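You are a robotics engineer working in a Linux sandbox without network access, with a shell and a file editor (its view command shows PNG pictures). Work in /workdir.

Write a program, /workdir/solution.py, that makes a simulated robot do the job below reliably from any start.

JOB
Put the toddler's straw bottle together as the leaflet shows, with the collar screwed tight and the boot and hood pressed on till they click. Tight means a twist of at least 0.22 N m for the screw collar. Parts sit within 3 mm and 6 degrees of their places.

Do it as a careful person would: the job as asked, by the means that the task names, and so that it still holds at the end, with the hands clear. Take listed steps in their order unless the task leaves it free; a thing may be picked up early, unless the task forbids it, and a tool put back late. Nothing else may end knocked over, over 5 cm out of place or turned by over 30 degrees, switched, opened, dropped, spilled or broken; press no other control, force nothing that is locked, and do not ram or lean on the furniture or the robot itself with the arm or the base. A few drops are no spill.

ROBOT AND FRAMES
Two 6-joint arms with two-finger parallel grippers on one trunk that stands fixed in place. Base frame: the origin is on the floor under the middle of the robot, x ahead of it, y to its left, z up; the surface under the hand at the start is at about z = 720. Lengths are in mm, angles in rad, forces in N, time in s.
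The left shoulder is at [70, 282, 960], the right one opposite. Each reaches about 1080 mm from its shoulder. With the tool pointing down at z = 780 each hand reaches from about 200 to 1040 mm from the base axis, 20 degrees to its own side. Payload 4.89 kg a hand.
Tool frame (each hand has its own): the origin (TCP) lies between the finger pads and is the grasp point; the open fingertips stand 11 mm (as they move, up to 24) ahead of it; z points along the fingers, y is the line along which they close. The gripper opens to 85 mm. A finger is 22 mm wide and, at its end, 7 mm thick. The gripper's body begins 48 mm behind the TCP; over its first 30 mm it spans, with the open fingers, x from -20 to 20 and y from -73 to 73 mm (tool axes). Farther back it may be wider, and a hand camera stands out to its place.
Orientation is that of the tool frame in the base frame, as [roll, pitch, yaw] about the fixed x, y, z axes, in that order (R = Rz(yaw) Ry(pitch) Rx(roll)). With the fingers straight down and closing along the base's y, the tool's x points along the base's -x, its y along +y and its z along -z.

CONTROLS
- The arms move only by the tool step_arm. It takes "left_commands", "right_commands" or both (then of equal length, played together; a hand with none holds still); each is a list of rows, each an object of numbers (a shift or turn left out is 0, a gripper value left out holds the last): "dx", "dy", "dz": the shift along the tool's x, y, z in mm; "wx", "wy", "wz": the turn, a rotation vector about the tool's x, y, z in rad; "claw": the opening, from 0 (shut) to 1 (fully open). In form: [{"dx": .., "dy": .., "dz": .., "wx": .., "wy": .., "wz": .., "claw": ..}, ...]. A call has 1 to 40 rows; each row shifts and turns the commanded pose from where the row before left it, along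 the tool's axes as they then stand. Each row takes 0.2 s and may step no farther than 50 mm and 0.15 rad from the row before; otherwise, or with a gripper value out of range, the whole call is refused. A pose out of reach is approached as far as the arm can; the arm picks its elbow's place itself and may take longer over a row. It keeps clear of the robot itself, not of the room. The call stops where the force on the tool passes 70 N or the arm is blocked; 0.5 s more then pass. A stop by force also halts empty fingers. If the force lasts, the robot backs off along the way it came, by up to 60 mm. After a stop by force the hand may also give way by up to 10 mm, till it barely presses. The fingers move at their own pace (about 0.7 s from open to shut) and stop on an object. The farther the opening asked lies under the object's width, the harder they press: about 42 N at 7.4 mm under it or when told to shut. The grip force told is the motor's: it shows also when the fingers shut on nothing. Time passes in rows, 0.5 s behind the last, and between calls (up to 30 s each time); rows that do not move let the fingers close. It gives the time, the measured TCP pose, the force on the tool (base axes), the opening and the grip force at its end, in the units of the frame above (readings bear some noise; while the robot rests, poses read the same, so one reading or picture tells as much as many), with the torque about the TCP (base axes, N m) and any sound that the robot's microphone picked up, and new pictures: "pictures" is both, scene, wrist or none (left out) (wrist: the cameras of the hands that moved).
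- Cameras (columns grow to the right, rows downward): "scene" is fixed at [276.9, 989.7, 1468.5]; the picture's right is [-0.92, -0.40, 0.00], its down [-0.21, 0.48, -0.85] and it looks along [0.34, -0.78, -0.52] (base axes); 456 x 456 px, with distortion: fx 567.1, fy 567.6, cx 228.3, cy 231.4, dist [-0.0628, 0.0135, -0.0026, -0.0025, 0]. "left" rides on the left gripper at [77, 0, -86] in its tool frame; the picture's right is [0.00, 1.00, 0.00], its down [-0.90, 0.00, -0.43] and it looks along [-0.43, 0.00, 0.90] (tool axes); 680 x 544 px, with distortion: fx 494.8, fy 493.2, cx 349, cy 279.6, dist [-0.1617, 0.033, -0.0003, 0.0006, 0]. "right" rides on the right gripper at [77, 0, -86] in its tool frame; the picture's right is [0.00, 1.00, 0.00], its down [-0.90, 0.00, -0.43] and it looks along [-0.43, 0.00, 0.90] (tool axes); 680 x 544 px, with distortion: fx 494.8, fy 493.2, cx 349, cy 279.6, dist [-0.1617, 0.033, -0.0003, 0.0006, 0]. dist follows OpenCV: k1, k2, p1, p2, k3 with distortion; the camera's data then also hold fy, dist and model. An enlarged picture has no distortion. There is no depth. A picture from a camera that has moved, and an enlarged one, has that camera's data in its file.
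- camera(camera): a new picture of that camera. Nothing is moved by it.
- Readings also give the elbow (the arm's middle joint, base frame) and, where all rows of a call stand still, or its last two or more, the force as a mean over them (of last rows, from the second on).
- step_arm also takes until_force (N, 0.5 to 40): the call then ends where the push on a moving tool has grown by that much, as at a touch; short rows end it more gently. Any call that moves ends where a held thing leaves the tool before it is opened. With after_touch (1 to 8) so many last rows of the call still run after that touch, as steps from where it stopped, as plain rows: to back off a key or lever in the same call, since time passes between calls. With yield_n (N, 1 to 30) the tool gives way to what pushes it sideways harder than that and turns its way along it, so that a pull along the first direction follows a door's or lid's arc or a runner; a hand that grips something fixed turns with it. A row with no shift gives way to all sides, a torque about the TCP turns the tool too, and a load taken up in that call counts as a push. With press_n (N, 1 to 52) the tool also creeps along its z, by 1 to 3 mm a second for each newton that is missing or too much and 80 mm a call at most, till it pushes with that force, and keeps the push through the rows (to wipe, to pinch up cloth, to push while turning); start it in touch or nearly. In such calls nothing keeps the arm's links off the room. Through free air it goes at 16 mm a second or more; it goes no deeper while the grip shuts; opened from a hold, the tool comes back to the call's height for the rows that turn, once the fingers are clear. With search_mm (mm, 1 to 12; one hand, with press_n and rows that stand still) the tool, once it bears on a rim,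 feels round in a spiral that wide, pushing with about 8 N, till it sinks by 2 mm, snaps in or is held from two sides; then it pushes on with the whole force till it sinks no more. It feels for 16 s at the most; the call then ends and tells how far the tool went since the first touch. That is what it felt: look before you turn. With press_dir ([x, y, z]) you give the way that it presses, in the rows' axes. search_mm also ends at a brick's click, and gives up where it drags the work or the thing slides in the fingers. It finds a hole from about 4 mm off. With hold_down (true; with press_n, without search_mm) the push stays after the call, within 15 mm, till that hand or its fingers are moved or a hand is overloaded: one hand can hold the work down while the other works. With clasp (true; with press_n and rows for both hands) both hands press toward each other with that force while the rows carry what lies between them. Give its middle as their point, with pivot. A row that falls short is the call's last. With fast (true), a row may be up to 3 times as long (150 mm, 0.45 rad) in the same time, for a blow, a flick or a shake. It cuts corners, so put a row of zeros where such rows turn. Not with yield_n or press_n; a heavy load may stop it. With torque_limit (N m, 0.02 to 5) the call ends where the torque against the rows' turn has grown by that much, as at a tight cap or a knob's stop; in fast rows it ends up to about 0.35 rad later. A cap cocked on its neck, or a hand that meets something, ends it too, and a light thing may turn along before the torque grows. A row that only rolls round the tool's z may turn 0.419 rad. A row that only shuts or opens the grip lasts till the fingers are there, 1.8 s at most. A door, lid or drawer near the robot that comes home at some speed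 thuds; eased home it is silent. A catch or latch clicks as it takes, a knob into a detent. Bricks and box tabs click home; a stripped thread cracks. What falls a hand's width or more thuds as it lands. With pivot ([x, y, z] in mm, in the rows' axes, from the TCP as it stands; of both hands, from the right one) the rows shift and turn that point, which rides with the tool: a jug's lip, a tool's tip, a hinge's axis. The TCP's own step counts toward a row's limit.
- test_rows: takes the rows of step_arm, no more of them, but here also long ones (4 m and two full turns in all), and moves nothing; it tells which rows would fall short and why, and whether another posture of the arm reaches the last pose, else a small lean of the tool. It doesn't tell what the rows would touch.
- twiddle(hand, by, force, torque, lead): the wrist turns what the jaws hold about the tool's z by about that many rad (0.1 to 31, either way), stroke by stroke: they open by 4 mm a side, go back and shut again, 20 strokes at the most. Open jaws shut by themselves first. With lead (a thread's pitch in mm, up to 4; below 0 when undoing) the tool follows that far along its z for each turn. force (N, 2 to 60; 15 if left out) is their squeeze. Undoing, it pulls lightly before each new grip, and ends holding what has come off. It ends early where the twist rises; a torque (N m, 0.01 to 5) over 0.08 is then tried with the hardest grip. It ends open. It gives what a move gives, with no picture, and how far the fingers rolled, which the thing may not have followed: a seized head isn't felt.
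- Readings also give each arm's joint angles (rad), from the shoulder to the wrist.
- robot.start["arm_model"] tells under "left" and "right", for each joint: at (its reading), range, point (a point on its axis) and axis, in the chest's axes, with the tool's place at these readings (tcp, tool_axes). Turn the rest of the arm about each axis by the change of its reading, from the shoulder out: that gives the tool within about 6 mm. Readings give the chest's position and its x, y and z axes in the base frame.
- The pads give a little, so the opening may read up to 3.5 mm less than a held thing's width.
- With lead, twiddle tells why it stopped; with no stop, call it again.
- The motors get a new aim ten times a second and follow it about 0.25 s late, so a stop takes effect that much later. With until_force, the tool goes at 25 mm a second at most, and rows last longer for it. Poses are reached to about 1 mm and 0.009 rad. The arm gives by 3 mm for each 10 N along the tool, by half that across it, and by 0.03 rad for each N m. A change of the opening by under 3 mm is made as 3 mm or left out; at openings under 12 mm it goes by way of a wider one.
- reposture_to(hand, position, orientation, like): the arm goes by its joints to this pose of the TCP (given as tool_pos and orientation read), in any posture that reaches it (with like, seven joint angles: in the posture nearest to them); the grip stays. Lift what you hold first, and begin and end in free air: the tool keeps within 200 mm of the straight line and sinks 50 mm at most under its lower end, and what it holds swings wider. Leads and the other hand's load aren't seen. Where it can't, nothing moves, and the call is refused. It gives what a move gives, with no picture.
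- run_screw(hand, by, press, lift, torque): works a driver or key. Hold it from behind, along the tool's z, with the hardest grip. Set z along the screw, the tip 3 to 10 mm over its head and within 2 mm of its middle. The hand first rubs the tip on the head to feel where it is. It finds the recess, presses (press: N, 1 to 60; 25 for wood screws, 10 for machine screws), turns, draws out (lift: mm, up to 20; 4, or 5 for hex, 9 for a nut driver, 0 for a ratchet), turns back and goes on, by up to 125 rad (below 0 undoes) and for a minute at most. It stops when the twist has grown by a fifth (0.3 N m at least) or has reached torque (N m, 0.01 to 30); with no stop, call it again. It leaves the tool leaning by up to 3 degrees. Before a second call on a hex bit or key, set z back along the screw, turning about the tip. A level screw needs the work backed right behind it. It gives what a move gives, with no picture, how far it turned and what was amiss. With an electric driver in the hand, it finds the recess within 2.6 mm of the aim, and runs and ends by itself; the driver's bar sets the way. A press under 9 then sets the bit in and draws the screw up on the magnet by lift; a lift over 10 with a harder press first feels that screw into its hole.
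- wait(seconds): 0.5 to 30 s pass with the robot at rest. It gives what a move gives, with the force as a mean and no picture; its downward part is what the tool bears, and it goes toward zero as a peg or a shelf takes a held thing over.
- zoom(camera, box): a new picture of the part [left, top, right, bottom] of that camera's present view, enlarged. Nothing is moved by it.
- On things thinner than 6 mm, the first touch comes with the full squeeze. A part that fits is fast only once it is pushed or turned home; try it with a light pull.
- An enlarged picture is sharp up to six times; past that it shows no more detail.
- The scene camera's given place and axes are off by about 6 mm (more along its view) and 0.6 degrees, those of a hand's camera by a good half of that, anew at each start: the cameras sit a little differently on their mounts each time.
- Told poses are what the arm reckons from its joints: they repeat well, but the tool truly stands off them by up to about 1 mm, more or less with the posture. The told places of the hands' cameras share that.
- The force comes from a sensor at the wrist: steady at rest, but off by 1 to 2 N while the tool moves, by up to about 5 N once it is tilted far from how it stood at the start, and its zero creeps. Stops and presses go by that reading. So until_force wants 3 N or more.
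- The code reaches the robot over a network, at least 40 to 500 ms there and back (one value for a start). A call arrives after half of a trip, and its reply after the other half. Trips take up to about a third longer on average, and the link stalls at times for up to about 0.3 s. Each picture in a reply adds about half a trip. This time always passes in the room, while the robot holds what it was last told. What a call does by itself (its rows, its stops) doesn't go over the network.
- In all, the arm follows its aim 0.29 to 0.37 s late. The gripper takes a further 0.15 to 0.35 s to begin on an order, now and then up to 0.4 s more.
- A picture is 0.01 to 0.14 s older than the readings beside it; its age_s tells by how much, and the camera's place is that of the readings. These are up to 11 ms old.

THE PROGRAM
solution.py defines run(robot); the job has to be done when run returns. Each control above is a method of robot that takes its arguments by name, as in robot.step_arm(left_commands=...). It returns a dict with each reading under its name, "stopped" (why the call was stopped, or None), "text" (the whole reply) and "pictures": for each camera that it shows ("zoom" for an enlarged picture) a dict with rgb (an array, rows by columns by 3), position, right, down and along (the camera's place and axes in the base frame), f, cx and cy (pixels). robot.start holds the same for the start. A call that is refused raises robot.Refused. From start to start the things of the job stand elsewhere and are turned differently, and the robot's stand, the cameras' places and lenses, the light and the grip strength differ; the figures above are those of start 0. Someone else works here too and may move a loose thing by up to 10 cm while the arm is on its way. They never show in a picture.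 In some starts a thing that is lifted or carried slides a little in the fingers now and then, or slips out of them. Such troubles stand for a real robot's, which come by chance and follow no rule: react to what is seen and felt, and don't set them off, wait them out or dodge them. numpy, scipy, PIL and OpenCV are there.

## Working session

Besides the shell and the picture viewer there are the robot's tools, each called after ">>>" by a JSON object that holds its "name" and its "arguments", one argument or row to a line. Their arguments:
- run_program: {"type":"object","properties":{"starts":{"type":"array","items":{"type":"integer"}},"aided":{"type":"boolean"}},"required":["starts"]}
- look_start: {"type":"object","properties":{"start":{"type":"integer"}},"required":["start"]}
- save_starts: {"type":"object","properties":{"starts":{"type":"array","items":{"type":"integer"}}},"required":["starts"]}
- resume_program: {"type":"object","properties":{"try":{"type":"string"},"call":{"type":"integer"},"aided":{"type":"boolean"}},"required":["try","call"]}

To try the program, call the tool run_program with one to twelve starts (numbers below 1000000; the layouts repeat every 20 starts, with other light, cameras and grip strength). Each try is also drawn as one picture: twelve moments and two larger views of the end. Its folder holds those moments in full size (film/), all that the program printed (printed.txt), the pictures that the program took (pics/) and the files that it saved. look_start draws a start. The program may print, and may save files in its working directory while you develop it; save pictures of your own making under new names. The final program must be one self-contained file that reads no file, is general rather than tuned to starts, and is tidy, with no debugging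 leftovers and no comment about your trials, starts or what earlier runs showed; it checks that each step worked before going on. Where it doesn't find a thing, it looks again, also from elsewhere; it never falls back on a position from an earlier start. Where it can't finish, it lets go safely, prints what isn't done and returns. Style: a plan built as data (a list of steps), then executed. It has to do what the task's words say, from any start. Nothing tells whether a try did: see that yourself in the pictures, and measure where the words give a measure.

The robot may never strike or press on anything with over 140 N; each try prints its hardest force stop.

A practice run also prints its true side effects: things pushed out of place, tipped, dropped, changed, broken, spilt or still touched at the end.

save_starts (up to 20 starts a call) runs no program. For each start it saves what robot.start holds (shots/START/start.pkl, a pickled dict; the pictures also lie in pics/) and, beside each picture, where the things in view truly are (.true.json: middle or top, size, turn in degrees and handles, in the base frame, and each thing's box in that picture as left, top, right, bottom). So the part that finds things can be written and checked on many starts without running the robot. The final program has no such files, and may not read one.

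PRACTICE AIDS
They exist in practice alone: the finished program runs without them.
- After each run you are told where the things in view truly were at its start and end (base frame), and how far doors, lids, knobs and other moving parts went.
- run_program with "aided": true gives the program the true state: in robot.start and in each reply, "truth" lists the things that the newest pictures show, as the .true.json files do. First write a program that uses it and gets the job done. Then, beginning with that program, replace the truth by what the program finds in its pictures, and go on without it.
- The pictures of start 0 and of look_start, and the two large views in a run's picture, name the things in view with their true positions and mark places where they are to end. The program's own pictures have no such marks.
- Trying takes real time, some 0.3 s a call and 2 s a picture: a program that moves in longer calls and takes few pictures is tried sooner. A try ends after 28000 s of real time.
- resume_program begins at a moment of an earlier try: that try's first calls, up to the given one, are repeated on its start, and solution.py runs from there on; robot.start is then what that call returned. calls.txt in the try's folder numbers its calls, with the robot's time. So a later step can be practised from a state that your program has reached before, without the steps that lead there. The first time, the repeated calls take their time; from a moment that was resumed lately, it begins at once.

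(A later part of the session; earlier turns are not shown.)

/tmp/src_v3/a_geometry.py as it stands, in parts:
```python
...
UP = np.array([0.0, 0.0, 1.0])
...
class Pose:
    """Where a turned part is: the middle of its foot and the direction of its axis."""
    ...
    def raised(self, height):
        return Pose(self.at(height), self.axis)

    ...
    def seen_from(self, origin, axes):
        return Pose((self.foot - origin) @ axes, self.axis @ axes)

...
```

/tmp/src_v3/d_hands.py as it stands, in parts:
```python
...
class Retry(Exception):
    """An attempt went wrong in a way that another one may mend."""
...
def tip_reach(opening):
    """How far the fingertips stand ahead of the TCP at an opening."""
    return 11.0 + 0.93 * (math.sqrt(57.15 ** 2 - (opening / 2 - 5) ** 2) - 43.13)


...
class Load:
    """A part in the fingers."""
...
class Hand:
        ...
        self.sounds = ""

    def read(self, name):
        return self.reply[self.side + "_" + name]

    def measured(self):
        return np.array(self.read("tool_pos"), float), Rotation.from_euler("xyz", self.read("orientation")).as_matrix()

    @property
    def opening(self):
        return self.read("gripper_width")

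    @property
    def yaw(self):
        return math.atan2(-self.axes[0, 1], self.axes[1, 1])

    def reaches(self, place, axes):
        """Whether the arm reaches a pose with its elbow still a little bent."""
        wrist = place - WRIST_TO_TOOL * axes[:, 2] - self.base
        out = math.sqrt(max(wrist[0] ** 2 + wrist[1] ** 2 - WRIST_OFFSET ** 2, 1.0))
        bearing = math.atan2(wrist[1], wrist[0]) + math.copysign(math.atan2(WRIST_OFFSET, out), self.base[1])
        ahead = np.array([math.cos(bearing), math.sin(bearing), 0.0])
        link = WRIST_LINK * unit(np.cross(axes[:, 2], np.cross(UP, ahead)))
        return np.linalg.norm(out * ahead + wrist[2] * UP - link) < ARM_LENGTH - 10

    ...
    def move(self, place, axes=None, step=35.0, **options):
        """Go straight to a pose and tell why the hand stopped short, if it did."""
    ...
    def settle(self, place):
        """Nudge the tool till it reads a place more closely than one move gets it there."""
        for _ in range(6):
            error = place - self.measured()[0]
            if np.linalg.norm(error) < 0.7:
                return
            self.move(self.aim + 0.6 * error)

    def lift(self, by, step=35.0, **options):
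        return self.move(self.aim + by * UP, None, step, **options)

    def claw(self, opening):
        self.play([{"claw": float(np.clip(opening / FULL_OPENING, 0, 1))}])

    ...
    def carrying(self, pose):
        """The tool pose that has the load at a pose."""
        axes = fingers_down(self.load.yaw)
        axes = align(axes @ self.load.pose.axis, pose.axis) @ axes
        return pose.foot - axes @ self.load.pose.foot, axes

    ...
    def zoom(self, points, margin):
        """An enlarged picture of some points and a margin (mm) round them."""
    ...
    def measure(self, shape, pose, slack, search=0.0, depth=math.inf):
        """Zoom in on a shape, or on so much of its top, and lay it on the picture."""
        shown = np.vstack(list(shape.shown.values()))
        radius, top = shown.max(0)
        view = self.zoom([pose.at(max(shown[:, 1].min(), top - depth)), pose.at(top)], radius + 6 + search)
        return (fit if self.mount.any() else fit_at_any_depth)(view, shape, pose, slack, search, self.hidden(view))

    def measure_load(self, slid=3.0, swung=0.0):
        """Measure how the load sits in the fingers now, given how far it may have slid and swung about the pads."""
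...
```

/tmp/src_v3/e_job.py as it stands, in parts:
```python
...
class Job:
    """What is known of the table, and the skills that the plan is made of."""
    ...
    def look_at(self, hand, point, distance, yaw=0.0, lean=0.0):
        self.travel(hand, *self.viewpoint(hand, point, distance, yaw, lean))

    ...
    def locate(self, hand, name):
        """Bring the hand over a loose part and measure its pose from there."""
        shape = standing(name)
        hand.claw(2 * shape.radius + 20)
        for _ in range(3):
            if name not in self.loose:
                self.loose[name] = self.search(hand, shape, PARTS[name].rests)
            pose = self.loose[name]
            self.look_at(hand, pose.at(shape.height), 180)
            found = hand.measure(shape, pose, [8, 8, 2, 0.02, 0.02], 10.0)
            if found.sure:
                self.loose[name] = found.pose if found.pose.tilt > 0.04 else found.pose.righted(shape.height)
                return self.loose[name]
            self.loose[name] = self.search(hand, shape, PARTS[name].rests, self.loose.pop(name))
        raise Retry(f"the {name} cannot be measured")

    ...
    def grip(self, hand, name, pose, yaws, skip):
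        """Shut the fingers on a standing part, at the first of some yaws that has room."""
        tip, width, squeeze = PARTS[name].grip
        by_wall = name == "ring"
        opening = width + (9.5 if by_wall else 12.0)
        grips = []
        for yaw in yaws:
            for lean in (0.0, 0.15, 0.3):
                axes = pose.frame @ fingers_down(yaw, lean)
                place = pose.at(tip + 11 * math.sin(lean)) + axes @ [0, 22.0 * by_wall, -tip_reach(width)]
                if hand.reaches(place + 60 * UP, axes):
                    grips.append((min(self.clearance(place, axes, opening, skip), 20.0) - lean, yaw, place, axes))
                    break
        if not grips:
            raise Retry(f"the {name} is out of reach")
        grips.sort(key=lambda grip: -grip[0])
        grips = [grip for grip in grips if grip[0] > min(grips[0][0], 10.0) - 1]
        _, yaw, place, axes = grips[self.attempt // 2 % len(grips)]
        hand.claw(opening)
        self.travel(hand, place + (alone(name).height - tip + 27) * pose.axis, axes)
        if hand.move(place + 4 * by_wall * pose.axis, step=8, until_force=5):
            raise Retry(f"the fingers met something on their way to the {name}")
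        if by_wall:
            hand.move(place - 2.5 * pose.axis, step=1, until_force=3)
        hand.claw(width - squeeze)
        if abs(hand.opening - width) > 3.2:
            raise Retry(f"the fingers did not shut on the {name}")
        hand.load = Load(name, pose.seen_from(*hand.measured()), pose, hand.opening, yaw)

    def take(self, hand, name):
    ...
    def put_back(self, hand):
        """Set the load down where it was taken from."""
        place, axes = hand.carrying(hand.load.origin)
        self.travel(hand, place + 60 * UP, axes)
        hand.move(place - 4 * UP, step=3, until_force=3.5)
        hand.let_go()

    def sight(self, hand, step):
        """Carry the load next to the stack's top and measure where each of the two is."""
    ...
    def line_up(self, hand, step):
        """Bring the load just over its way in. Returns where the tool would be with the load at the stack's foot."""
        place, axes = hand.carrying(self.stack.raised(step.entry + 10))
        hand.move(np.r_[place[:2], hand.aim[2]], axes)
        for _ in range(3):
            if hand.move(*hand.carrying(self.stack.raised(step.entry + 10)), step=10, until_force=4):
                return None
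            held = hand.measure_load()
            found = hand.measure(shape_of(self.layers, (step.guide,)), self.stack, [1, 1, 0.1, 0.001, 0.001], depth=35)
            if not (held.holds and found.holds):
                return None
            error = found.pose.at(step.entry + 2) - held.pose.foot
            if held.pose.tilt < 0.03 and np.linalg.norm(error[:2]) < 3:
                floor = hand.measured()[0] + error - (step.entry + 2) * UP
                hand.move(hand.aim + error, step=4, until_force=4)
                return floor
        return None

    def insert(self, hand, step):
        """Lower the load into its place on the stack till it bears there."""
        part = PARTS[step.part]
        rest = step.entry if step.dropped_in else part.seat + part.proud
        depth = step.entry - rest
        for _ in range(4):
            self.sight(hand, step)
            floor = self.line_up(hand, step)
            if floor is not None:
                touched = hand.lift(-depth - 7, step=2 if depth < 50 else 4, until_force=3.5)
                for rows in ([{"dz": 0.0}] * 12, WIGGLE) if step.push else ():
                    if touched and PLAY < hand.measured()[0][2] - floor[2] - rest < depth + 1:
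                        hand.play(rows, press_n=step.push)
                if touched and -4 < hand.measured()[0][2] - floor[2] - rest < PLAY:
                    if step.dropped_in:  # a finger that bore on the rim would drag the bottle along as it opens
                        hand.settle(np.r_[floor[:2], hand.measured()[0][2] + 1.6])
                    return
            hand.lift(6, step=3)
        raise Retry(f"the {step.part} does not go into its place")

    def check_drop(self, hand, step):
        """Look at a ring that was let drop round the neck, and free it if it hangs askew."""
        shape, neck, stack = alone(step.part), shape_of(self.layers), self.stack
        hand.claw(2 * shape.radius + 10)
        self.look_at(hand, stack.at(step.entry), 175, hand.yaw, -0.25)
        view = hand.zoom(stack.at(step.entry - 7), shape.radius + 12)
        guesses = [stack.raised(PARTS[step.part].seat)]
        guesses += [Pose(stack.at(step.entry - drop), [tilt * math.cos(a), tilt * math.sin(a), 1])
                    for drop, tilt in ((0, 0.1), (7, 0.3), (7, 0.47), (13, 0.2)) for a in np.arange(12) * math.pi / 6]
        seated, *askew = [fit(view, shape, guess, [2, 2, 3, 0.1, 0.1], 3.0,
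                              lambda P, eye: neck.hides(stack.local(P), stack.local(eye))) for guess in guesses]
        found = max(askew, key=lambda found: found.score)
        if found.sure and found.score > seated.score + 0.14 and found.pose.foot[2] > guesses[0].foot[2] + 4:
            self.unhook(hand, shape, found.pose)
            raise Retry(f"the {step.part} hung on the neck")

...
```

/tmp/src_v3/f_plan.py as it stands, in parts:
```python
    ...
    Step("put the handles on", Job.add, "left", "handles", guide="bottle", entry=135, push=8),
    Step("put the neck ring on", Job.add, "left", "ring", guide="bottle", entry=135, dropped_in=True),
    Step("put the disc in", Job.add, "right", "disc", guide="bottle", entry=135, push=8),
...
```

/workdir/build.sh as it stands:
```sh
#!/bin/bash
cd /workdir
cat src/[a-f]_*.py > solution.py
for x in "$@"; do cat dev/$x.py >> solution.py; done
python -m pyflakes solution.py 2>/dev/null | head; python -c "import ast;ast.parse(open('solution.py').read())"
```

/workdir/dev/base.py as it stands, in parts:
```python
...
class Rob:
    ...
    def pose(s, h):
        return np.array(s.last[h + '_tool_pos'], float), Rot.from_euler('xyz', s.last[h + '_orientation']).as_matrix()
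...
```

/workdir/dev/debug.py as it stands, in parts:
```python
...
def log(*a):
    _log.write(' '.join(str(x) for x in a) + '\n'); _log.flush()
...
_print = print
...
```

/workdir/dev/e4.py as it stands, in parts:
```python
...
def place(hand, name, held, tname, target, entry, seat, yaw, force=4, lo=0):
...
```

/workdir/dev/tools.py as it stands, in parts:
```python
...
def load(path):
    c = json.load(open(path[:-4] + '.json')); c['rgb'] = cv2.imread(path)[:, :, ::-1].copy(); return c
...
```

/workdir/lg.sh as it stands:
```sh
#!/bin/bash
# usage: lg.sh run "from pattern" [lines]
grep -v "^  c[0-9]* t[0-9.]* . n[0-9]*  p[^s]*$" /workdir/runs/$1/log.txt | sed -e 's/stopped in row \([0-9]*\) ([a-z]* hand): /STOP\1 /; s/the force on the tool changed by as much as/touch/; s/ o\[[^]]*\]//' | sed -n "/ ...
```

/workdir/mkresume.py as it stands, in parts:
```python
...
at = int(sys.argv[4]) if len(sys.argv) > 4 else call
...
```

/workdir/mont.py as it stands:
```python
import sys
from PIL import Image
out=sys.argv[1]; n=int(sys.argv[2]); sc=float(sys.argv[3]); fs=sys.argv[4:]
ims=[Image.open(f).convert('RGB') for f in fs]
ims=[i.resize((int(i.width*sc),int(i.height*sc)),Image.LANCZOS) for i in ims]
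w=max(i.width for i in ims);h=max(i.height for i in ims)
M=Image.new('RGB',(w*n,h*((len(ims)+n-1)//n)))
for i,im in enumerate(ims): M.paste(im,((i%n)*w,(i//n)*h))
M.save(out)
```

```bash
cd /workdir; python - <<'EOF'
def sub(path, old, new):
    s = open(path).read()
    assert s.count(old) == 1, (path, old, s.count(old))
    open(path, 'w').write(s.replace(old, new))
sub('src/e_job.py', '''        if by_wall:
            hand.move(place - 2.5 * pose.axis, step=1, until_force=3)
        hand.claw(width - squeeze)
        if abs(hand.opening - width) > 3.2:
            raise Retry(f"the fingers did not shut on the {name}")
        hand.load = Load(name, pose.seen_from(*hand.measured()), pose, hand.opening, yaw)
''', '''        held = self.reach_under(hand, place, pose) if by_wall else pose
        hand.claw(width - squeeze)
        if abs(hand.opening - width) > 3.2:
            raise Retry(f"the fingers did not shut on the {name}")
        hand.load = Load(name, held.seen_from(*hand.measured()), pose, hand.opening, yaw)

    def reach_under(self, hand, place, ring):
        """Draw a ring outward till the finger inside it is off its rail and can go deeper. Returns its new pose."""
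        outward = 8.0 * hand.axes[:, 1]
        hand.move(place - 2.5 * UP, step=1, until_force=3)
        level = hand.measured()[0]
        hand.settle(level + 1.2 * UP)
        hand.move(hand.aim + outward, step=4)
        hand.move(level + outward - 2.7 * UP, step=1, until_force=3)
        return Pose(ring.foot + outward, ring.axis)
''')
sub('src/e_job.py', '''        self.look_at(hand, stack.at(step.entry), 175, hand.yaw, -0.25)
        view = hand.zoom(stack.at(step.entry - 7), shape.radius + 12)
''', '''        self.look_at(hand, stack.at(neck.height), 175, hand.yaw, -0.25)
        view = hand.zoom(stack.at(neck.height - 7), shape.radius + 12)
''')
sub('src/e_job.py', 'Pose(stack.at(step.entry - drop)', 'Pose(stack.at(neck.height - drop)')
sub('src/f_plan.py', '"ring", guide="bottle", entry=135', '"ring", guide="bottle", entry=138')
EOF
cat > dev/x3.py <<'EOF'

COUNT = 24
_insert = Job.insert
def _ins(self, hand, step):
    rng = np.random.default_rng(int(time.time()))
    hand.lift(930 - hand.aim[2])
    home = hand.aim.copy(); last = None
    for k in range(COUNT if self.attempt == 0 else 0):
        hand.move(home + (k % 2 == 0) * np.array([-45, -190, 0]) + rng.uniform(-5, 5, 3))
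        f = hand.measure_load(3.0, 0.2)
        now = np.r_[hand.load.pose.foot, hand.load.pose.axis[:2] * 100]
        if last is None or np.abs(now - last).max() > 0.6 or k == COUNT - 1:
            _print(k, now, hand.opening, hand.read("gripper_force"), round(f.support, 2)); last = now
    _insert(self, hand, step)
Job.insert = _ins
EOF
python mkresume.py 049_start125 135 8 135 9; ./build.sh debug resume x3
```

```text
(('boot', 0.0), ('bottle', 5), ('handles', 109.0)) 8
```

>>> {"name": "resume_program", "arguments": {
  "try": "048_start125",
  "call": 135
}}

```text
start 125: the program ran to its end; ended at 642 s after 271 calls; force stops 1, the hardest at 70 N; side effects: none; picture: runs/055_start125/film.png
truly, at the start (base frame, mm): bottle boot middle [694.0, 55.0, 733.0], turned 82.0 degrees; handle ring middle [868.0, 248.0, 760.0], turned -94.0 degrees; neck ring middle [741.0, 221.0, 734.0], turned -4.0 degrees; straw disc middle [717.0, -99.0, 736.0], turned -3.0 degrees; valve straw middle [873.0, -196.0, 795.0], turned -3.0 degrees; drinking spout middle [713.0, -189.0, 745.0], turned -3.0 degrees; toddler bottle middle [748.0, 316.0, 789.0], turned -94.0 degrees; screw collar middle [797.0, -103.0, 740.0], turned -3.0 degrees; spout hood middle [879.0, -111.0, 745.0], turned -3.0 degrees; straw bottle tray middle [804.0, 262.0, 756.0], turned -94.0 degrees; lid parts tray middle [795.0, -148.0, 742.0], turned -93.0 degrees
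truly, at the end (base frame, mm): bottle boot middle [695.0, 54.0, 733.0], turned 82.0 degrees; handle ring middle [696.0, 54.0, 803.0], turned -105.0 degrees; neck ring middle [731.0, 234.0, 731.0], turned 28.0 degrees; straw disc middle [717.0, -99.0, 736.0], turned -3.0 degrees; valve straw middle [873.0, -196.0, 795.0], turned -3.0 degrees; drinking spout middle [713.0, -189.0, 745.0], turned -3.0 degrees; toddler bottle middle [695.0, 54.0, 790.0], turned -94.0 degrees; screw collar middle [797.0, -103.0, 740.0], turned -3.0 degrees; spout hood middle [879.0, -111.0, 745.0], turned -3.0 degrees
0 [  0.1  -22.44  17.32  -0.56   0.1 ] 6.1 45.2 1.0
11 [  0.07 -22.45  14.2   -0.91   0.29] 6.1 45.3 1.0
12 [  0.18 -22.43  10.85  -1.78   0.32] 6.1 44.8 0.99
17 [  0.16 -22.44   6.64  -1.96   0.35] 6.1 45.1 1.0
23 [  0.14 -22.44   6.65  -1.91   0.32] 6.1 45.0 1.0
c237 Trouble with the step 'put the neck ring on': the ring does not go into its place.
c309 Trouble with the step 'put the neck ring on': the ring does not go into its place.
c332 Trouble with the step 'put the neck ring on': the fingers did not shut on the ring.
c357 Trouble with the step 'put the neck ring on': the ring cannot be measured.
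c380 Trouble with the step 'put the neck ring on': the ring cannot be measured.
c403 Trouble with the step 'put the neck ring on': the ring cannot be measured.
c403 Stopped: too many attempts failed. Not done: put the neck ring on.
```

```bash
cd /workdir; cat > /tmp/rl.sh <<'EOF'
#!/bin/bash
sed -n '/== put the neck ring/,/== put the disc/p' /workdir/runs/$1/log.txt | sed -e 's/stopped in row \([0-9]*\) ([a-z]* hand): /STOP\1 /; s/the force on the tool changed by as much as/touch/; s/ o\[[^]]*\]//' | cut -c1-170
EOF
chmod +x /tmp/rl.sh; /tmp/rl.sh 055_start125 | sed -n '10,22p'; /tmp/rl.sh 055_start125 | tail -24 | head -14;  /tmp/rl.sh 055_start125 | grep "drop\|insp"
```

```text
  c146 t245.0 l n5  p[762.9, 221.2, 788.3] F[0.7, -0.2, 0.4] Mz0.02 w15.7  
  c147 t247.1 l n4 {'until_force': 5} p[762.9, 221.3, 761.3] F[0.4, 0.0, 0.0] Mz0.02 w15.7  
  c148 t249.6 l n7 {'until_force': 3} p[762.9, 221.3, 756.0] F[0.2, -0.1, 2.2] Mz0.03 w15.7  
  c149 t250.9 l n1  p[762.9, 221.3, 756.0] F[0.5, -0.3, 2.6] Mz0.03 w15.7  
  c150 t252.1 l n1  p[762.4, 221.5, 756.4] F[-0.1, 0.0, 0.4] Mz0.0 w15.7  
  c151 t253.4 l n1  p[762.6, 221.3, 756.4] F[0.2, -0.1, 0.0] Mz0.01 w15.7  
  c152 t254.6 l n1  p[763.1, 221.0, 757.0] F[0.9, -0.3, 0.6] Mz0.01 w15.7  
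  c153 t256.1 l n2  p[771.1, 221.2, 756.9] F[0.4, -0.3, -0.2] Mz0.01 w15.7  
  c154 t257.9 l n4 {'until_force': 3} p[771.1, 221.2, 752.9] F[0.3, 0.0, -0.1] Mz0.01 w15.7  
  c155 t259.8 l n1  p[771.1, 221.3, 752.8] F[0.1, 0.0, -0.4] Mz0.01 w6.4  
  c156 t261.5 l n3  p[771.2, 221.0, 758.7] F[0.8, 0.0, -0.3] Mz-0.02 w6.4  
  c157 t263.1 l n3  p[770.8, 221.4, 804.2] F[0.5, -0.7, -1.1] Mz-0.01 w6.4  
  c158 t265.0 l n4  p[771.0, 221.2, 929.8] F[0.2, -0.1, -0.1] Mz0.0 w6.4  
  c383 t610.1 l n4  p[730.6, 234.5, 930.2] F[0.6, 0.5, -0.1] Mz0.01 w70.7  
  c384 t611.9 l n4  p[730.6, 234.7, 809.4] F[1.3, 0.3, -0.4] Mz0.02 w70.7  
  #63 c385 meas ring [731.17 233.96 729.8 ] dtop [-0.38 -0.17  0.74] ax [-15.19  67.34] sup 0.69 fill 0.98
  c386 t614.4 l n4  p[730.4, 234.4, 930.1] F[0.8, -0.4, -0.7] Mz-0.01 w70.7  
  c387 t616.3 l n4  p[715.7, 234.3, 1060.9] F[1.3, -0.3, 0.1] Mz-0.01 w70.7  
  #64 c389 meas ring [731.73 234.62 728.86] dtop [ 0.42  0.22 -3.12] ax [-13.88  24.6 ] sup 0.85 fill 0.98
  c390 t619.5 l n4  p[730.3, 234.8, 930.2] F[0.3, 0.2, 0.1] Mz0.02 w70.7  
  c391 t621.4 l n4  p[730.3, 234.9, 809.5] F[1.0, 0.1, -0.3] Mz0.02 w70.7  
  #65 c392 meas ring [731.28 233.94 729.85] dtop [-0.45 -0.53  0.98] ax [-14.05  61.6 ] sup 0.66 fill 0.98
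  c393 t623.9 l n4  p[730.6, 234.6, 930.1] F[0.5, 0.0, -0.6] Mz-0.01 w70.7  
  c394 t625.8 l n4  p[715.4, 234.5, 1061.1] F[0.8, -0.7, 0.0] Mz-0.03 w70.7  
  #66 c396 meas ring [731.74 234.46 729.27] dtop [ 0.38  0.25 -2.72] ax [-15.33  26.33] sup 0.87 fill 0.98
  c397 t629.0 l n4  p[730.4, 234.8, 930.3] F[0.5, -0.1, 0.1] Mz0.01 w70.7  
  c398 t630.9 l n4  p[730.2, 235.2, 809.5] F[1.1, -0.3, 0.2] Mz0.01 w70.7  
```

```bash
cd /workdir; /tmp/rl.sh 055_start125 | grep -n "!!\|STOP.*force\|70 N\|pass" ; /tmp/rl.sh 055_start125 | sed -n '/c237 /,/c275 /p' | cut -c1-130 | grep -v "zzz" | head -44
```

```text
102:!! Trouble with the step 'put the neck ring on': the ring does not go into its place.
175:!! Trouble with the step 'put the neck ring on': the ring does not go into its place.
179:  c313 t502.0 l n22 {'until_force': 3.5} p[759.9, 223.2, 750.3] F[0.0, 0.6, 1.5] Mz0.01 w6.1 STOP22 the force on the tool passed its limit at 70 
199:!! Trouble with the step 'put the neck ring on': the fingers did not shut on the ring.
222:!! Trouble with the step 'put the neck ring on': the ring cannot be measured.
243:!! Trouble with the step 'put the neck ring on': the ring cannot be measured.
264:!! Trouble with the step 'put the neck ring on': the ring cannot be measured.
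265:!! Stopped: too many attempts failed. Not done: put the neck ring on.
  c237 t380.4 l n2  p[717.0, 54.1, 885.6] F[0.3, -0.3, -0.6] Mz-0.01 w5.8  
!! Trouble with the step 'put the neck ring on': the ring does not go into its place.
  c238 t381.9 l n2  p[716.5, 54.3, 929.9] F[0.2, 0.2, -0.5] Mz-0.01 w5.8  
  c239 t383.9 l n5  p[763.8, 221.7, 930.2] F[0.6, -0.3, -0.7] Mz0.0 w7.7  
  c240 t386.0 l n5  p[763.3, 221.9, 788.2] F[0.7, 0.0, 0.0] Mz0.01 w7.7  
  c241 t389.9 l n22 {'until_force': 3.5} p[763.8, 222.2, 750.4] F[0.9, -0.2, 0.9] Mz0.0 w7.7 STOP15 touch  
  c242 t391.6 l n1  p[764.1, 222.3, 750.6] F[2.6, -0.1, 0.0] Mz-0.03 w19.8  
  c243 t393.3 l n3  p[763.7, 222.3, 795.5] F[0.3, -0.1, -0.4] Mz0.0 w19.8  
  c244 t395.1 l n4  p[763.7, 222.1, 855.1] F[0.4, -0.3, -0.7] Mz-0.01 w19.8  
  c245 t397.2 l n1  p[763.8, 222.1, 855.2] F[0.1, -0.2, -0.7] Mz-0.02 w71.7  
  c246 t398.9 l n3  p[764.2, 221.9, 930.3] F[0.4, 0.0, -0.8] Mz0.0 w71.7  
  c247 t402.3 l n12  p[741.7, 220.6, 930.1] F[0.7, -0.3, -0.3] Mz0.0 w71.7  
  c248 t404.1 l n4  p[741.2, 221.1, 814.1] F[0.5, -0.2, 0.4] Mz0.01 w71.7  
  #33 c249 meas ring [738.03 222.6  733.46] dtop [-2.94  1.26  0.21] ax [ 1.47 -0.26] sup 0.98 fill 1.00
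  c250 t406.8 l n1  p[740.3, 221.1, 814.0] F[0.6, -0.7, -0.2] Mz0.01 w16.0  
  c251 t408.7 l n4  p[741.2, 220.9, 930.7] F[0.4, -0.2, -0.7] Mz-0.01 w16.0  
  c252 t412.1 l n12  p[760.6, 222.4, 930.5] F[0.2, 0.2, -0.1] Mz-0.01 w16.0  
  c253 t414.2 l n5  p[760.1, 222.4, 788.9] F[0.6, 0.2, 0.2] Mz0.0 w16.0  
  c254 t416.3 l n4 {'until_force': 5} p[759.9, 222.6, 761.5] F[0.7, -0.2, 0.2] Mz0.02 w16.0  
  c255 t418.9 l n7 {'until_force': 3} p[760.1, 222.5, 756.2] F[0.4, -0.1, 0.5] Mz0.03 w16.0 STOP7 touch w 
  c256 t420.2 l n1  p[760.0, 222.7, 757.3] F[0.3, -0.4, 0.3] Mz0.02 w16.0  
  c257 t421.6 l n2  p[767.8, 222.8, 756.9] F[0.3, -0.6, -0.2] Mz0.01 w16.0  
  c258 t423.5 l n4 {'until_force': 3} p[767.4, 221.8, 753.0] F[0.2, -0.2, -0.1] Mz0.02 w16.0  
  c259 t425.1 l n1  p[767.4, 221.8, 753.0] F[0.3, -0.1, 0.0] Mz0.01 w6.4  
  c260 t426.8 l n3  p[767.2, 222.0, 759.1] F[0.6, 0.2, 0.1] Mz-0.01 w6.4  
  c261 t428.5 l n3  p[768.1, 221.9, 804.0] F[0.7, -0.3, -1.2] Mz-0.02 w6.1  
  c262 t430.3 l n4  p[768.5, 221.6, 930.0] F[0.6, -0.4, -0.6] Mz0.0 w6.1  
  c263 t432.6 l n6  p[716.1, 27.9, 929.6] F[0.8, -0.1, 0.1] Mz0.01 w6.1  
  c264 t433.9 l n1  p[715.9, 28.2, 928.4] F[0.4, 0.0, 0.3] Mz0.0 w6.1  
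  #34 c265 held ring [693.49  28.7  915.55] ax [ 3.9  12.71] in tool [  0.58 -22.44  12.75] [15.6   2.51] foot 1.00 sup 0.99 fill 
  #35 c266 meas bottle [695.31  54.87 720.86] dtop [ 0.23  0.11 -0.19] ax [-1.28 -1.94] sup 0.96 fill 0.42
  c267 t436.6 l n1  p[717.5, 53.6, 928.1] F[0.7, -0.6, -0.1] Mz0.01 w6.1  
  c268 t439.6 l n5 {'until_force': 4} p[717.2, 53.7, 881.3] F[0.2, -0.5, 0.0] Mz0.0 w6.1  
  #36 c269 held ring [694.46  54.07 868.55] ax [ 2.84 -1.95] in tool [  0.57 -22.43  12.74] [16.78  2.05] foot 1.00 sup 1.00 fill 
  #37 c270 meas bottle [694.99  54.44 720.91] dtop [-0.19 -0.22  0.05] ax [-0.37 -0.46] sup 0.96 fill 0.19
  c271 t442.3 l n2 {'until_force': 4} p[717.4, 53.3, 879.5] F[0.2, -0.4, 0.8] Mz0.0 w6.1 STOP2 touch w 
  c272 t443.8 l n4 {'until_force': 3.5} p[717.5, 53.2, 879.5] F[0.4, 0.0, 1.1] Mz0.0 w6.1 STOP3 touch w 
  c273 t445.2 l n2  p[717.4, 53.4, 885.2] F[0.2, -0.4, 0.0] Mz-0.01 w6.1  
  c274 t446.7 l n2  p[717.1, 53.4, 930.0] F[0.4, -0.2, -0.5] Mz-0.01 w6.1  
  c275 t447.9 l n1  p[718.1, 29.2, 929.8] F[0.5, -0.3, 0.2] Mz0.01 w6.1  
```

```bash
cd /workdir; /tmp/rl.sh 055_start125 | sed -n '/c309 /,/c335 /p' | cut -c1-150; ls runs/055_start125/dbg_0{4,5}* | tr '\n' ' ' | sed 's/runs.055_start125.//g'
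```

```text
  c309 t491.4 l n2  p[717.3, 53.6, 885.2] F[0.4, 0.2, 0.0] Mz0.0 w6.1  
!! Trouble with the step 'put the neck ring on': the ring does not go into its place.
  c310 t492.9 l n2  p[717.4, 53.8, 930.0] F[0.7, -0.2, -0.5] Mz-0.01 w6.1  
  c311 t494.9 l n5  p[761.2, 222.2, 929.8] F[0.8, -0.3, -0.1] Mz0.0 w6.1  
  c312 t496.8 l n4  p[759.6, 222.0, 806.1] F[0.5, 0.0, 0.0] Mz0.02 w6.1  
  c313 t502.0 l n22 {'until_force': 3.5} p[759.9, 223.2, 750.3] F[0.0, 0.6, 1.5] Mz0.01 w6.1 STOP22 the force on the tool passed its limit at 70 
  c314 t503.7 l n1  p[760.2, 223.1, 750.5] F[2.1, -0.2, 0.8] Mz-0.01 w17.6  
  c315 t505.6 l n4  p[759.8, 223.1, 795.1] F[0.5, 0.3, -0.4] Mz-0.02 w17.9  
  c316 t507.6 l n5  p[760.0, 222.7, 854.8] F[0.5, -0.1, -0.4] Mz-0.01 w17.9  
  c317 t509.7 l n1  p[760.0, 222.7, 854.9] F[0.5, 0.2, -0.4] Mz-0.01 w71.7  
  c318 t511.3 l n3  p[761.1, 223.1, 930.1] F[0.5, 0.3, -0.1] Mz-0.02 w71.7  
  c319 t514.8 l n12  p[739.1, 222.1, 930.1] F[0.9, -0.2, -0.4] Mz0.0 w71.7  
  c320 t516.6 l n4  p[736.3, 222.7, 814.2] F[1.2, 0.2, 0.1] Mz0.02 w71.7  
  #50 c321 meas ring [733.45 224.08 733.41] dtop [-4.59  1.49 -0.05] ax [ 1.22 -0.32] sup 0.98 fill 1.00
  c322 t519.1 l n1  p[736.6, 223.3, 813.5] F[0.8, 0.0, 0.2] Mz0.02 w15.7  
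  c323 t521.0 l n4  p[737.0, 223.0, 929.9] F[0.6, -0.2, -0.5] Mz-0.03 w15.7  
  c324 t523.8 l n8  p[751.7, 236.0, 929.8] F[0.0, -0.4, 0.0] Mz0.01 w15.7  
  c325 t525.9 l n5  p[750.5, 236.6, 788.6] F[0.9, 0.0, 0.6] Mz0.02 w15.7  
  c326 t528.0 l n4 {'until_force': 5} p[751.5, 236.1, 761.1] F[1.1, 0.3, 0.0] Mz0.02 w15.7  
  c327 t530.6 l n7 {'until_force': 3} p[751.4, 235.9, 756.3] F[0.4, 0.0, 0.4] Mz0.02 w15.7 STOP7 touch w 
  c328 t531.9 l n1  p[751.5, 235.9, 756.3] F[0.3, 0.0, -0.2] Mz0.01 w15.7  
  c329 t533.1 l n1  p[751.4, 236.0, 757.5] F[0.2, -0.4, 0.2] Mz0.0 w15.7  
  c330 t534.6 l n2  p[758.6, 240.3, 757.2] F[0.0, 0.5, -0.4] Mz0.0 w15.7  
  c331 t536.5 l n3 {'until_force': 3} p[758.1, 240.4, 756.1] F[0.6, 0.0, 0.3] Mz0.0 w15.7 STOP3 touch w 
  c332 t538.1 l n1  p[758.2, 240.3, 756.1] F[0.4, -0.1, 0.4] Mz0.01 w0.0  
!! Trouble with the step 'put the neck ring on': the fingers did not shut on the ring.
  c333 t539.6 l n1  p[758.3, 240.3, 756.2] F[0.6, -0.2, 0.2] Mz0.01 w9.9  
  c334 t541.4 l n4  p[758.3, 240.1, 816.4] F[0.7, 0.1, -0.4] Mz-0.02 w9.9  
  c335 t543.7 l n1  p[758.4, 240.0, 816.4] F[0.6, 0.0, -0.6] Mz-0.01 w70.7  
dbg_040_held_ring.jpg dbg_041_see_bottle.jpg dbg_042_held_ring.jpg dbg_043_see_bottle.jpg dbg_044_held_ring.jpg dbg_045_see_bottle.jpg dbg_046_held_ring.jpg dbg_047_see_bottle.jpg dbg_048_held_ring.jpg dbg_049_see_bottle.jpg dbg_050_see_ring.jpg dbg_051_see_ring.jpg dbg_052_see_ring.jpg dbg_053_see_ring.jpg dbg_054_see_ring.jpg dbg_055_see_ring.jpg dbg_056_see_ring.jpg dbg_057_see_ring.jpg dbg_058_see_ring.jpg dbg_059_see_ring.jpg 
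```

```bash
cd /workdir; python mont.py pics/m.png 3 0.6 runs/055_start125/dbg_0{33,50,51}_*.jpg
```

```text
(no output)
```

View /workdir/pics/m.png

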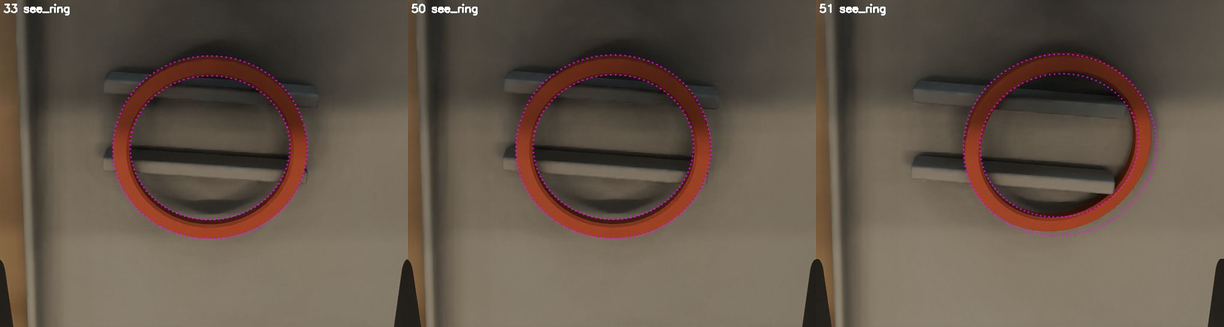

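```bash
cd /workdir; python - <<'EOF'
def sub(path, old, new):
    s = open(path).read()
    assert s.count(old) == 1, (path, old, s.count(old))
    open(path, 'w').write(s.replace(old, new))
sub('src/f_plan.py', '"ring", guide="bottle", entry=138', '"ring", guide="bottle", entry=135')
sub('src/d_hands.py', '''    def reaches(self, place, axes):
''', '''    @property
    def lead(self):
        """How far the fingertips stand beyond the foot of their load."""
        return max(0.0, tip_reach(self.opening) - self.load.pose.foot[2])

    def reaches(self, place, axes):
''')
sub('src/e_job.py', '''        outward = 8.0 * hand.axes[:, 1]
        hand.move(place - 2.5 * UP, step=1, until_force=3)
        level = hand.measured()[0]
''', '''        hand.move(place - 2.5 * ring.axis, step=1, until_force=3)
        level, outward = hand.measured()[0], 8.0 * hand.axes[:, 1]
        if abs(hand.yaw) < 1.4 or ring.tilt > 0.04:  # the rails are too short to draw it along them
            return ring
''')
sub('src/e_job.py', '''        hand.move(place - 4 * UP, step=3, until_force=3.5)
''', '''        hand.move(place + (hand.lead + 6) * UP, step=6, until_force=3.5)
        hand.move(place + (hand.lead - 4) * UP, step=1, until_force=3.5)
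''')
sub('src/e_job.py', '''        place, axes = hand.carrying(self.stack.raised(step.entry + 10))
        hand.move(np.r_[place[:2], hand.aim[2]], axes)
        for _ in range(3):
            if hand.move(*hand.carrying(self.stack.raised(step.entry + 10)), step=10, until_force=4):
''', '''        place, axes = hand.carrying(self.stack.raised(step.entry))
        hand.move(np.r_[place[:2], hand.aim[2]], axes)
        for _ in range(3):
            if hand.move(*hand.carrying(self.stack.raised(step.entry + hand.lead + 10)), step=10, until_force=4):
''')
sub('src/e_job.py', '''            error = found.pose.at(step.entry + 2) - held.pose.foot
            if held.pose.tilt < 0.03 and np.linalg.norm(error[:2]) < 3:
                floor = hand.measured()[0] + error - (step.entry + 2) * UP
''', '''            height = step.entry + hand.lead + 2
            error = found.pose.at(height) - held.pose.foot
            if held.pose.tilt < 0.03 and np.linalg.norm(error[:2]) < 3:
                floor = hand.measured()[0] + error - height * UP
''')
sub('src/e_job.py', '''        rest = step.entry if step.dropped_in else part.seat + part.proud
        depth = step.entry - rest
        for _ in range(4):
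            self.sight(hand, step)
            floor = self.line_up(hand, step)
            if floor is not None:
''', '''        for _ in range(4):
            self.sight(hand, step)
            floor = self.line_up(hand, step)
            if floor is not None:
                rest = step.entry + hand.lead if step.dropped_in else part.seat + part.proud
                depth = step.entry + hand.lead - rest
''')
sub('src/e_job.py', '''            found = hand.measure(shape, pose, [8, 8, 2, 0.02, 0.02], 10.0)
            if found.sure:
''', '''            found = hand.measure(shape, pose, [8, 8, 2, 0.02, 0.02], 10.0)
            if found.holds and not found.sure:
                found = hand.measure(shape, found.pose, [3, 3, 3, 0.2, 0.2])
            if found.sure:
''')
EOF
sed -n '/def line_up/,/def check_drop/p' src/e_job.py; sed -i 's/^COUNT = 24/COUNT = 8/' dev/x3.py; ./build.sh debug resume x3
```

```text
    def line_up(self, hand, step):
        """Bring the load just over its way in. Returns where the tool would be with the load at the stack's foot."""
        place, axes = hand.carrying(self.stack.raised(step.entry))
        hand.move(np.r_[place[:2], hand.aim[2]], axes)
        for _ in range(3):
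            if hand.move(*hand.carrying(self.stack.raised(step.entry + hand.lead + 10)), step=10, until_force=4):
                return None
            held = hand.measure_load()
            found = hand.measure(shape_of(self.layers, (step.guide,)), self.stack, [1, 1, 0.1, 0.001, 0.001], depth=35)
            if not (held.holds and found.holds):
                return None
            height = step.entry + hand.lead + 2
            error = found.pose.at(height) - held.pose.foot
            if held.pose.tilt < 0.03 and np.linalg.norm(error[:2]) < 3:
                floor = hand.measured()[0] + error - height * UP
                hand.move(hand.aim + error, step=4, until_force=4)
                return floor
        return None

    def insert(self, hand, step):
        """Lower the load into its place on the stack till it bears there."""
        part = PARTS[step.part]
        for _ in range(4):
            self.sight(hand, step)
            floor = self.line_up(hand, step)
            if floor is not None:
                rest = step.entry + hand.lead if step.dropped_in else part.seat + part.proud
                depth = step.entry + hand.lead - rest
                touched = hand.lift(-depth - 7, step=2 if depth < 50 else 4, until_force=3.5)
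                for rows in ([{"dz": 0.0}] * 12, WIGGLE) if step.push else ():
                    if touched and PLAY < hand.measured()[0][2] - floor[2] - rest < depth + 1:
                        hand.play(rows, press_n=step.push)
                if touched and -4 < hand.measured()[0][2] - floor[2] - rest < PLAY:
                    if step.dropped_in:  # a finger that bore on the rim would drag the bottle along as it opens
                        hand.settle(np.r_[floor[:2], hand.measured()[0][2] + 1.6])
                    return
            hand.lift(6, step=3)
        raise Retry(f"the {step.part} does not go into its place")

    def check_drop(self, hand, step):
```

>>> {"name": "resume_program", "arguments": {
  "try": "048_start125",
  "call": 135
}}

```text
start 125: the program ran to its end; ended at 329 s after 65 calls; force stops 0; side effects: none; picture: runs/056_start125/film.png
truly, at the start (base frame, mm): bottle boot middle [694.0, 55.0, 733.0], turned 82.0 degrees; handle ring middle [868.0, 248.0, 760.0], turned -94.0 degrees; neck ring middle [741.0, 221.0, 734.0], turned -4.0 degrees; straw disc middle [717.0, -99.0, 736.0], turned -3.0 degrees; valve straw middle [873.0, -196.0, 795.0], turned -3.0 degrees; drinking spout middle [713.0, -189.0, 745.0], turned -3.0 degrees; toddler bottle middle [748.0, 316.0, 789.0], turned -94.0 degrees; screw collar middle [797.0, -103.0, 740.0], turned -3.0 degrees; spout hood middle [879.0, -111.0, 745.0], turned -3.0 degrees; straw bottle tray middle [804.0, 262.0, 756.0], turned -94.0 degrees; lid parts tray middle [795.0, -148.0, 742.0], turned -93.0 degrees
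truly, at the end (base frame, mm): bottle boot middle [695.0, 54.0, 733.0], turned 82.0 degrees; handle ring middle [696.0, 54.0, 803.0], turned -105.0 degrees; neck ring middle [695.0, 54.0, 837.0], turned -1.0 degrees; straw disc middle [717.0, -99.0, 736.0], turned -3.0 degrees; valve straw middle [873.0, -196.0, 795.0], turned -3.0 degrees; drinking spout middle [713.0, -189.0, 745.0], turned -3.0 degrees; toddler bottle middle [695.0, 54.0, 790.0], turned -94.0 degrees; screw collar middle [797.0, -103.0, 740.0], turned -3.0 degrees; spout hood middle [879.0, -111.0, 745.0], turned -3.0 degrees
0 [  0.18 -22.45  18.1   -2.99   0.83] 6.1 45.6 0.99
3 [  0.14 -22.44  14.99  -2.71   0.38] 6.1 45.3 1.0
6 [  0.18 -22.44   7.51  -2.56   0.32] 6.1 45.1 0.95
7 [  0.19 -22.44   7.48  -2.4    0.29] 6.1 45.2 1.0
c197 The bottle is put together.
```

```bash
cd /workdir; /tmp/rl.sh 056_start125 | tail -24 | cut -c1-150
```

```text
  c179 t295.9 l n3 {'until_force': 4} p[717.4, 54.6, 889.8] F[0.1, -0.1, 0.2] Mz0.02 w6.1  
  #11 c180 held ring [694.82  54.67 882.3 ] ax [-0.04  1.56] in tool [  0.2  -22.44   7.47] [-22.43   4.11] foot 1.00 sup 1.00 fill 0.93
  #12 c181 meas bottle [694.94  54.96 721.32] dtop [0.15 0.24 0.05] ax [-0.2 -0.5] sup 0.97 fill 0.27
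  c182 t298.7 l n2 {'until_force': 4} p[717.7, 54.3, 882.7] F[0.4, -0.2, 0.1] Mz0.02 w6.1  
  c183 t300.6 l n4 {'until_force': 3.5} p[717.6, 54.5, 879.7] F[0.3, -0.5, 1.2] Mz0.01 w6.1 STOP4 touch w 
  c184 t301.8 l n1  p[718.3, 55.4, 880.4] F[0.4, -0.4, -0.2] Mz0.01 w6.1  
  c185 t303.1 l n1  p[717.5, 54.2, 881.2] F[0.2, 0.0, -0.3] Mz0.01 w6.1  
  c186 t305.2 l n1  p[717.5, 54.1, 881.2] F[0.4, -0.1, -0.2] Mz-0.01 w14.1  
  c187 t306.9 l n3  p[716.9, 54.2, 926.1] F[0.4, -0.1, -0.7] Mz-0.02 w14.1  
  c188 t308.7 l n1  p[716.9, 54.2, 926.1] F[0.2, 0.0, -0.8] Mz-0.02 w60.8  
  c189 t310.0 l n1  p[717.0, 54.0, 929.5] F[0.6, -0.7, -0.3] Mz-0.02 w60.8  
  c190 t311.4 l n2  p[695.6, 35.3, 929.9] F[0.9, 0.1, 0.3] Mz0.03 w60.8  
  c191 t312.7 l n1  p[695.0, 35.5, 924.9] F[0.5, 0.1, 0.2] Mz0.04 w60.8  
  #13 drop seated 0.93 [694.71  54.6  837.16] askew 0.94 [694.71  54.66 837.63] [ 0.05 -0.11  0.99]
  c193 t317.8 l n1  p[695.0, 35.4, 924.9] F[0.3, -0.2, 0.4] Mz0.04 w72.0  
  c194 t319.1 l n1  p[695.1, 35.7, 930.1] F[0.7, -0.3, 0.4] Mz0.04 w72.0  
  c195 t320.5 l n2  p[695.5, 52.9, 929.9] F[0.6, -0.7, -0.2] Mz0.01 w72.0  
  c196 t321.8 l n1  p[695.5, 53.1, 927.9] F[0.2, -0.4, 0.4] Mz0.02 w72.0  
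  #14 c197 insp ring [694.91  54.79 721.49] dtop [-0.   -0.14  0.22] ax [-1.22 -2.31] sup 0.81 fill 0.89
!! The bottle is put together.
  c198 t324.2 l n4  p[695.5, 53.3, 987.8] F[0.4, -0.4, -0.5] Mz-0.02 w72.0  
  c199 t327.9 l n13  p[431.0, 380.8, 1060.0] F[0.6, 0.0, 0.0] Mz0.0 w72.0  
  c200 t329.2 r n1  p[430.2, -379.6, 1059.7] F[-0.2, 0.1, -0.1] Mz0.01 w85.1  
cpu 5.298627498
```

```bash
cd /workdir; sed -n '330,336p' runs/055_start125/calls.txt; grep -n "c33[2-6] " runs/055_start125/log.txt | cut -c1-120; python mkresume.py 049_start125 135 8 333 9; ./build.sh debug resume
```

```text
330 534.6 s step_arm
331 536.5 s step_arm
332 538.1 s step_arm
333 539.6 s step_arm
334 541.4 s step_arm
335 543.7 s step_arm
336 545.5 s step_arm
198:  c332 t538.1 l n1  p[758.2, 240.3, 756.1] o[-3.14 -0.01  2.14] F[0.4, -0.1, 0.4] Mz0.01 w0.0  
200:  c333 t539.6 l n1  p[758.3, 240.3, 756.2] o[-3.14 -0.01  2.14] F[0.6, -0.2, 0.2] Mz0.01 w9.9  
201:  c334 t541.4 l n4  p[758.3, 240.1, 816.4] o[-3.14 -0.    2.14] F[0.7, 0.1, -0.4] Mz-0.02 w9.9  
202:  c335 t543.7 l n1  p[758.4, 240.0, 816.4] o[-3.14 -0.    2.14] F[0.6, 0.0, -0.6] Mz-0.01 w70.7  
203:  c336 t545.5 l n4  p[759.1, 239.5, 929.9] o[-3.14 -0.    2.14] F[0.4, -0.4, -0.2] Mz-0.02 w70.7  
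(('boot', 0.0), ('bottle', 5), ('handles', 109.0)) 8
```

```bash
cd /workdir; python mkresume.py 049_start125 135 8 334 9; ./build.sh debug resume
```

```text
(('boot', 0.0), ('bottle', 5), ('handles', 109.0)) 8
```

>>> {"name": "resume_program", "arguments": {
  "try": "055_start125",
  "call": 334
}}

```text
start 125: the program ran to its end; ended at 671 s after 76 calls; force stops 0; side effects: none; picture: runs/057_start125/film.png
truly, at the start (base frame, mm): bottle boot middle [694.0, 55.0, 733.0], turned 82.0 degrees; handle ring middle [868.0, 248.0, 760.0], turned -94.0 degrees; neck ring middle [741.0, 221.0, 734.0], turned -4.0 degrees; straw disc middle [717.0, -99.0, 736.0], turned -3.0 degrees; valve straw middle [873.0, -196.0, 795.0], turned -3.0 degrees; drinking spout middle [713.0, -189.0, 745.0], turned -3.0 degrees; toddler bottle middle [748.0, 316.0, 789.0], turned -94.0 degrees; screw collar middle [797.0, -103.0, 740.0], turned -3.0 degrees; spout hood middle [879.0, -111.0, 745.0], turned -3.0 degrees; straw bottle tray middle [804.0, 262.0, 756.0], turned -94.0 degrees; lid parts tray middle [795.0, -148.0, 742.0], turned -93.0 degrees
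truly, at the end (base frame, mm): bottle boot middle [695.0, 54.0, 733.0], turned 82.0 degrees; handle ring middle [696.0, 55.0, 803.0], turned -105.0 degrees; neck ring middle [696.0, 54.0, 837.0], turned -3.0 degrees; straw disc middle [717.0, -99.0, 736.0], turned -3.0 degrees; valve straw middle [873.0, -196.0, 795.0], turned -3.0 degrees; drinking spout middle [713.0, -189.0, 745.0], turned -3.0 degrees; toddler bottle middle [695.0, 54.0, 790.0], turned -94.0 degrees; screw collar middle [797.0, -103.0, 740.0], turned -3.0 degrees; spout hood middle [879.0, -111.0, 745.0], turned -3.0 degrees
c384 Trouble with the step 'put the neck ring on': the ring hung on the neck.
c397 Trouble with the step 'put the neck ring on': the ring hung on the neck.
c407 The bottle is put together.
```

```bash
cd /workdir; ./lg.sh 057_start125 "== put the neck" 24 | cut -c1-150
```

```text
== put the neck ring on (call 336)
  #0 c341 meas ring [733.71 223.4  733.14] dtop [-7.93  1.52  0.32] ax [-1.42 -1.05] sup 0.98 fill 1.00
  c346 t563.7 l n4 {'until_force': 5} p[756.2, 223.4, 760.8] F[0.2, 0.3, 0.2] Mz0.03 w15.7  
  c347 t566.4 l n7 {'until_force': 3} p[756.3, 223.1, 756.2] F[1.0, -0.1, 0.9] Mz0.03 w15.7 STOP7 touch w 
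  c350 t571.0 l n4 {'until_force': 3} p[764.3, 223.3, 753.4] F[0.4, 0.3, 0.0] Mz0.01 w15.7  
  #1 c357 held ring [694.93  29.74 906.07] ax [ 2.44 -3.05] in tool [  0.37 -22.45  20.07] [-3.86  2.77] foot 1.00 sup 1.00 fill 0.96
  #2 c358 meas bottle [695.2   54.87 721.1 ] dtop [-0.8  -0.12  0.04] ax [-1.44 -1.93] sup 0.97 fill 0.47
  c360 t586.6 l n4 {'until_force': 4} p[716.9, 54.3, 890.0] F[0.9, 0.4, -0.1] Mz0.02 w6.4  
  #3 c361 held ring [694.17  54.69 870.01] ax [-7.09 -0.1 ] in tool [  0.39 -22.41  20.03] [-4.46  1.06] foot 1.00 sup 1.00 fill 0.99
  #4 c362 meas bottle [695.12  54.64 721.15] dtop [ 0.07 -0.03  0.05] ax [-0.28 -0.49] sup 0.95 fill 0.23
  c363 t589.5 l n2 {'until_force': 4} p[717.5, 54.0, 882.4] F[0.8, 0.0, -0.2] Mz0.03 w6.4  
  c364 t591.3 l n4 {'until_force': 3.5} p[717.8, 54.1, 879.5] F[0.4, 0.1, 0.7] Mz0.02 w6.4 STOP4 touch w 
  #5 drop seated 0.76 [694.92  54.29 837.71] askew 0.97 [695.52  54.33 848.47] [-0.29 -0.01  0.96]
  c380 t617.1 l n6 {'until_force': 4} p[693.2, 53.9, 862.8] F[0.6, 0.0, -0.1] Mz0.01 w61.4  
  c382 t621.0 l n5  p[696.8, 54.4, 869.7] F[0.6, -0.1, -0.6] Mz-0.01 w47.4 STOP5 the held thing left the tool; the commanded p 
!! Trouble with the step 'put the neck ring on': the ring hung on the neck.
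  #6 drop seated 0.77 [694.88  54.21 837.74] askew 0.98 [695.61  54.43 848.4 ] [-0.28 -0.06  0.96]
  c393 t640.2 l n6 {'until_force': 4} p[693.4, 53.9, 861.5] F[0.5, 0.1, 0.1] Mz0.02 w60.2  
  c395 t644.7 l n5  p[696.7, 55.1, 869.5] F[0.9, -0.1, -0.4] Mz-0.01 w48.0 STOP5 the held thing left the tool; the commanded p 
!! Trouble with the step 'put the neck ring on': the ring hung on the neck.
  #7 drop seated 0.99 [696.3   54.6  836.55] askew 0.91 [695.62  56.32 846.6 ] [ 0.06 -0.23  0.97]
  #8 c407 insp ring [695.89  55.14 721.38] dtop [1.08 0.12 0.28] ax [ 1.62 -3.46] sup 0.87 fill 0.87
!! The bottle is put together.
cpu 10.198837798
```

```bash
cd /workdir; /tmp/rl.sh 057_start125 | sed -n '/c363 /,/c372 /p' | cut -c1-150; grep -h "c36[3-8] " runs/057_start125/log.txt | grep -o " o\[[^]]*\]"; python mont.py pics/m.png 3 0.6 runs/057_start125/dbg_00{3,5,6}_*.jpg; sed -n '/def settle/,/def lift/p' src/d_hands.py
```

```text
  c363 t589.5 l n2 {'until_force': 4} p[717.5, 54.0, 882.4] F[0.8, 0.0, -0.2] Mz0.03 w6.4  
  c364 t591.3 l n4 {'until_force': 3.5} p[717.8, 54.1, 879.5] F[0.4, 0.1, 0.7] Mz0.02 w6.4 STOP4 touch w 
  c365 t592.6 l n1  p[717.6, 53.8, 880.5] F[0.6, -0.1, 0.0] Mz0.0 w6.4  
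  c366 t593.9 l n1  p[717.6, 53.8, 880.5] F[0.5, -0.2, -0.1] Mz0.0 w6.4  
  c367 t595.1 l n1  p[718.3, 54.6, 881.5] F[0.9, -0.5, 0.1] Mz-0.01 w6.4  
  c368 t596.4 l n1  p[716.9, 54.2, 880.6] F[0.9, -0.2, -0.2] Mz-0.01 w6.4  
  c369 t597.6 l n1  p[718.0, 54.1, 881.4] F[0.7, 0.1, -0.2] Mz0.0 w6.4  
  c370 t599.3 l n1  p[718.0, 54.2, 881.5] F[0.5, -0.1, -0.3] Mz0.0 w14.1  
  c371 t601.0 l n3  p[717.7, 54.3, 926.6] F[1.0, 0.0, -0.1] Mz0.0 w14.1  
  c372 t603.0 l n1  p[717.8, 54.3, 926.4] F[0.8, 0.0, -0.1] Mz0.0 w61.4  
 o[3.13 0.01 1.57]
 o[3.13 0.01 1.57]
 o[3.13 0.01 1.57]
 o[3.13 0.01 1.57]
 o[3.13 0.01 1.57]
 o[3.13 0.01 1.57]
    def settle(self, place):
        """Nudge the tool till it reads a place more closely than one move gets it there."""
        for _ in range(6):
            error = place - self.measured()[0]
            if np.linalg.norm(error) < 0.7:
                return
            self.move(self.aim + 0.6 * error)

    def lift(self, by, step=35.0, **options):
```

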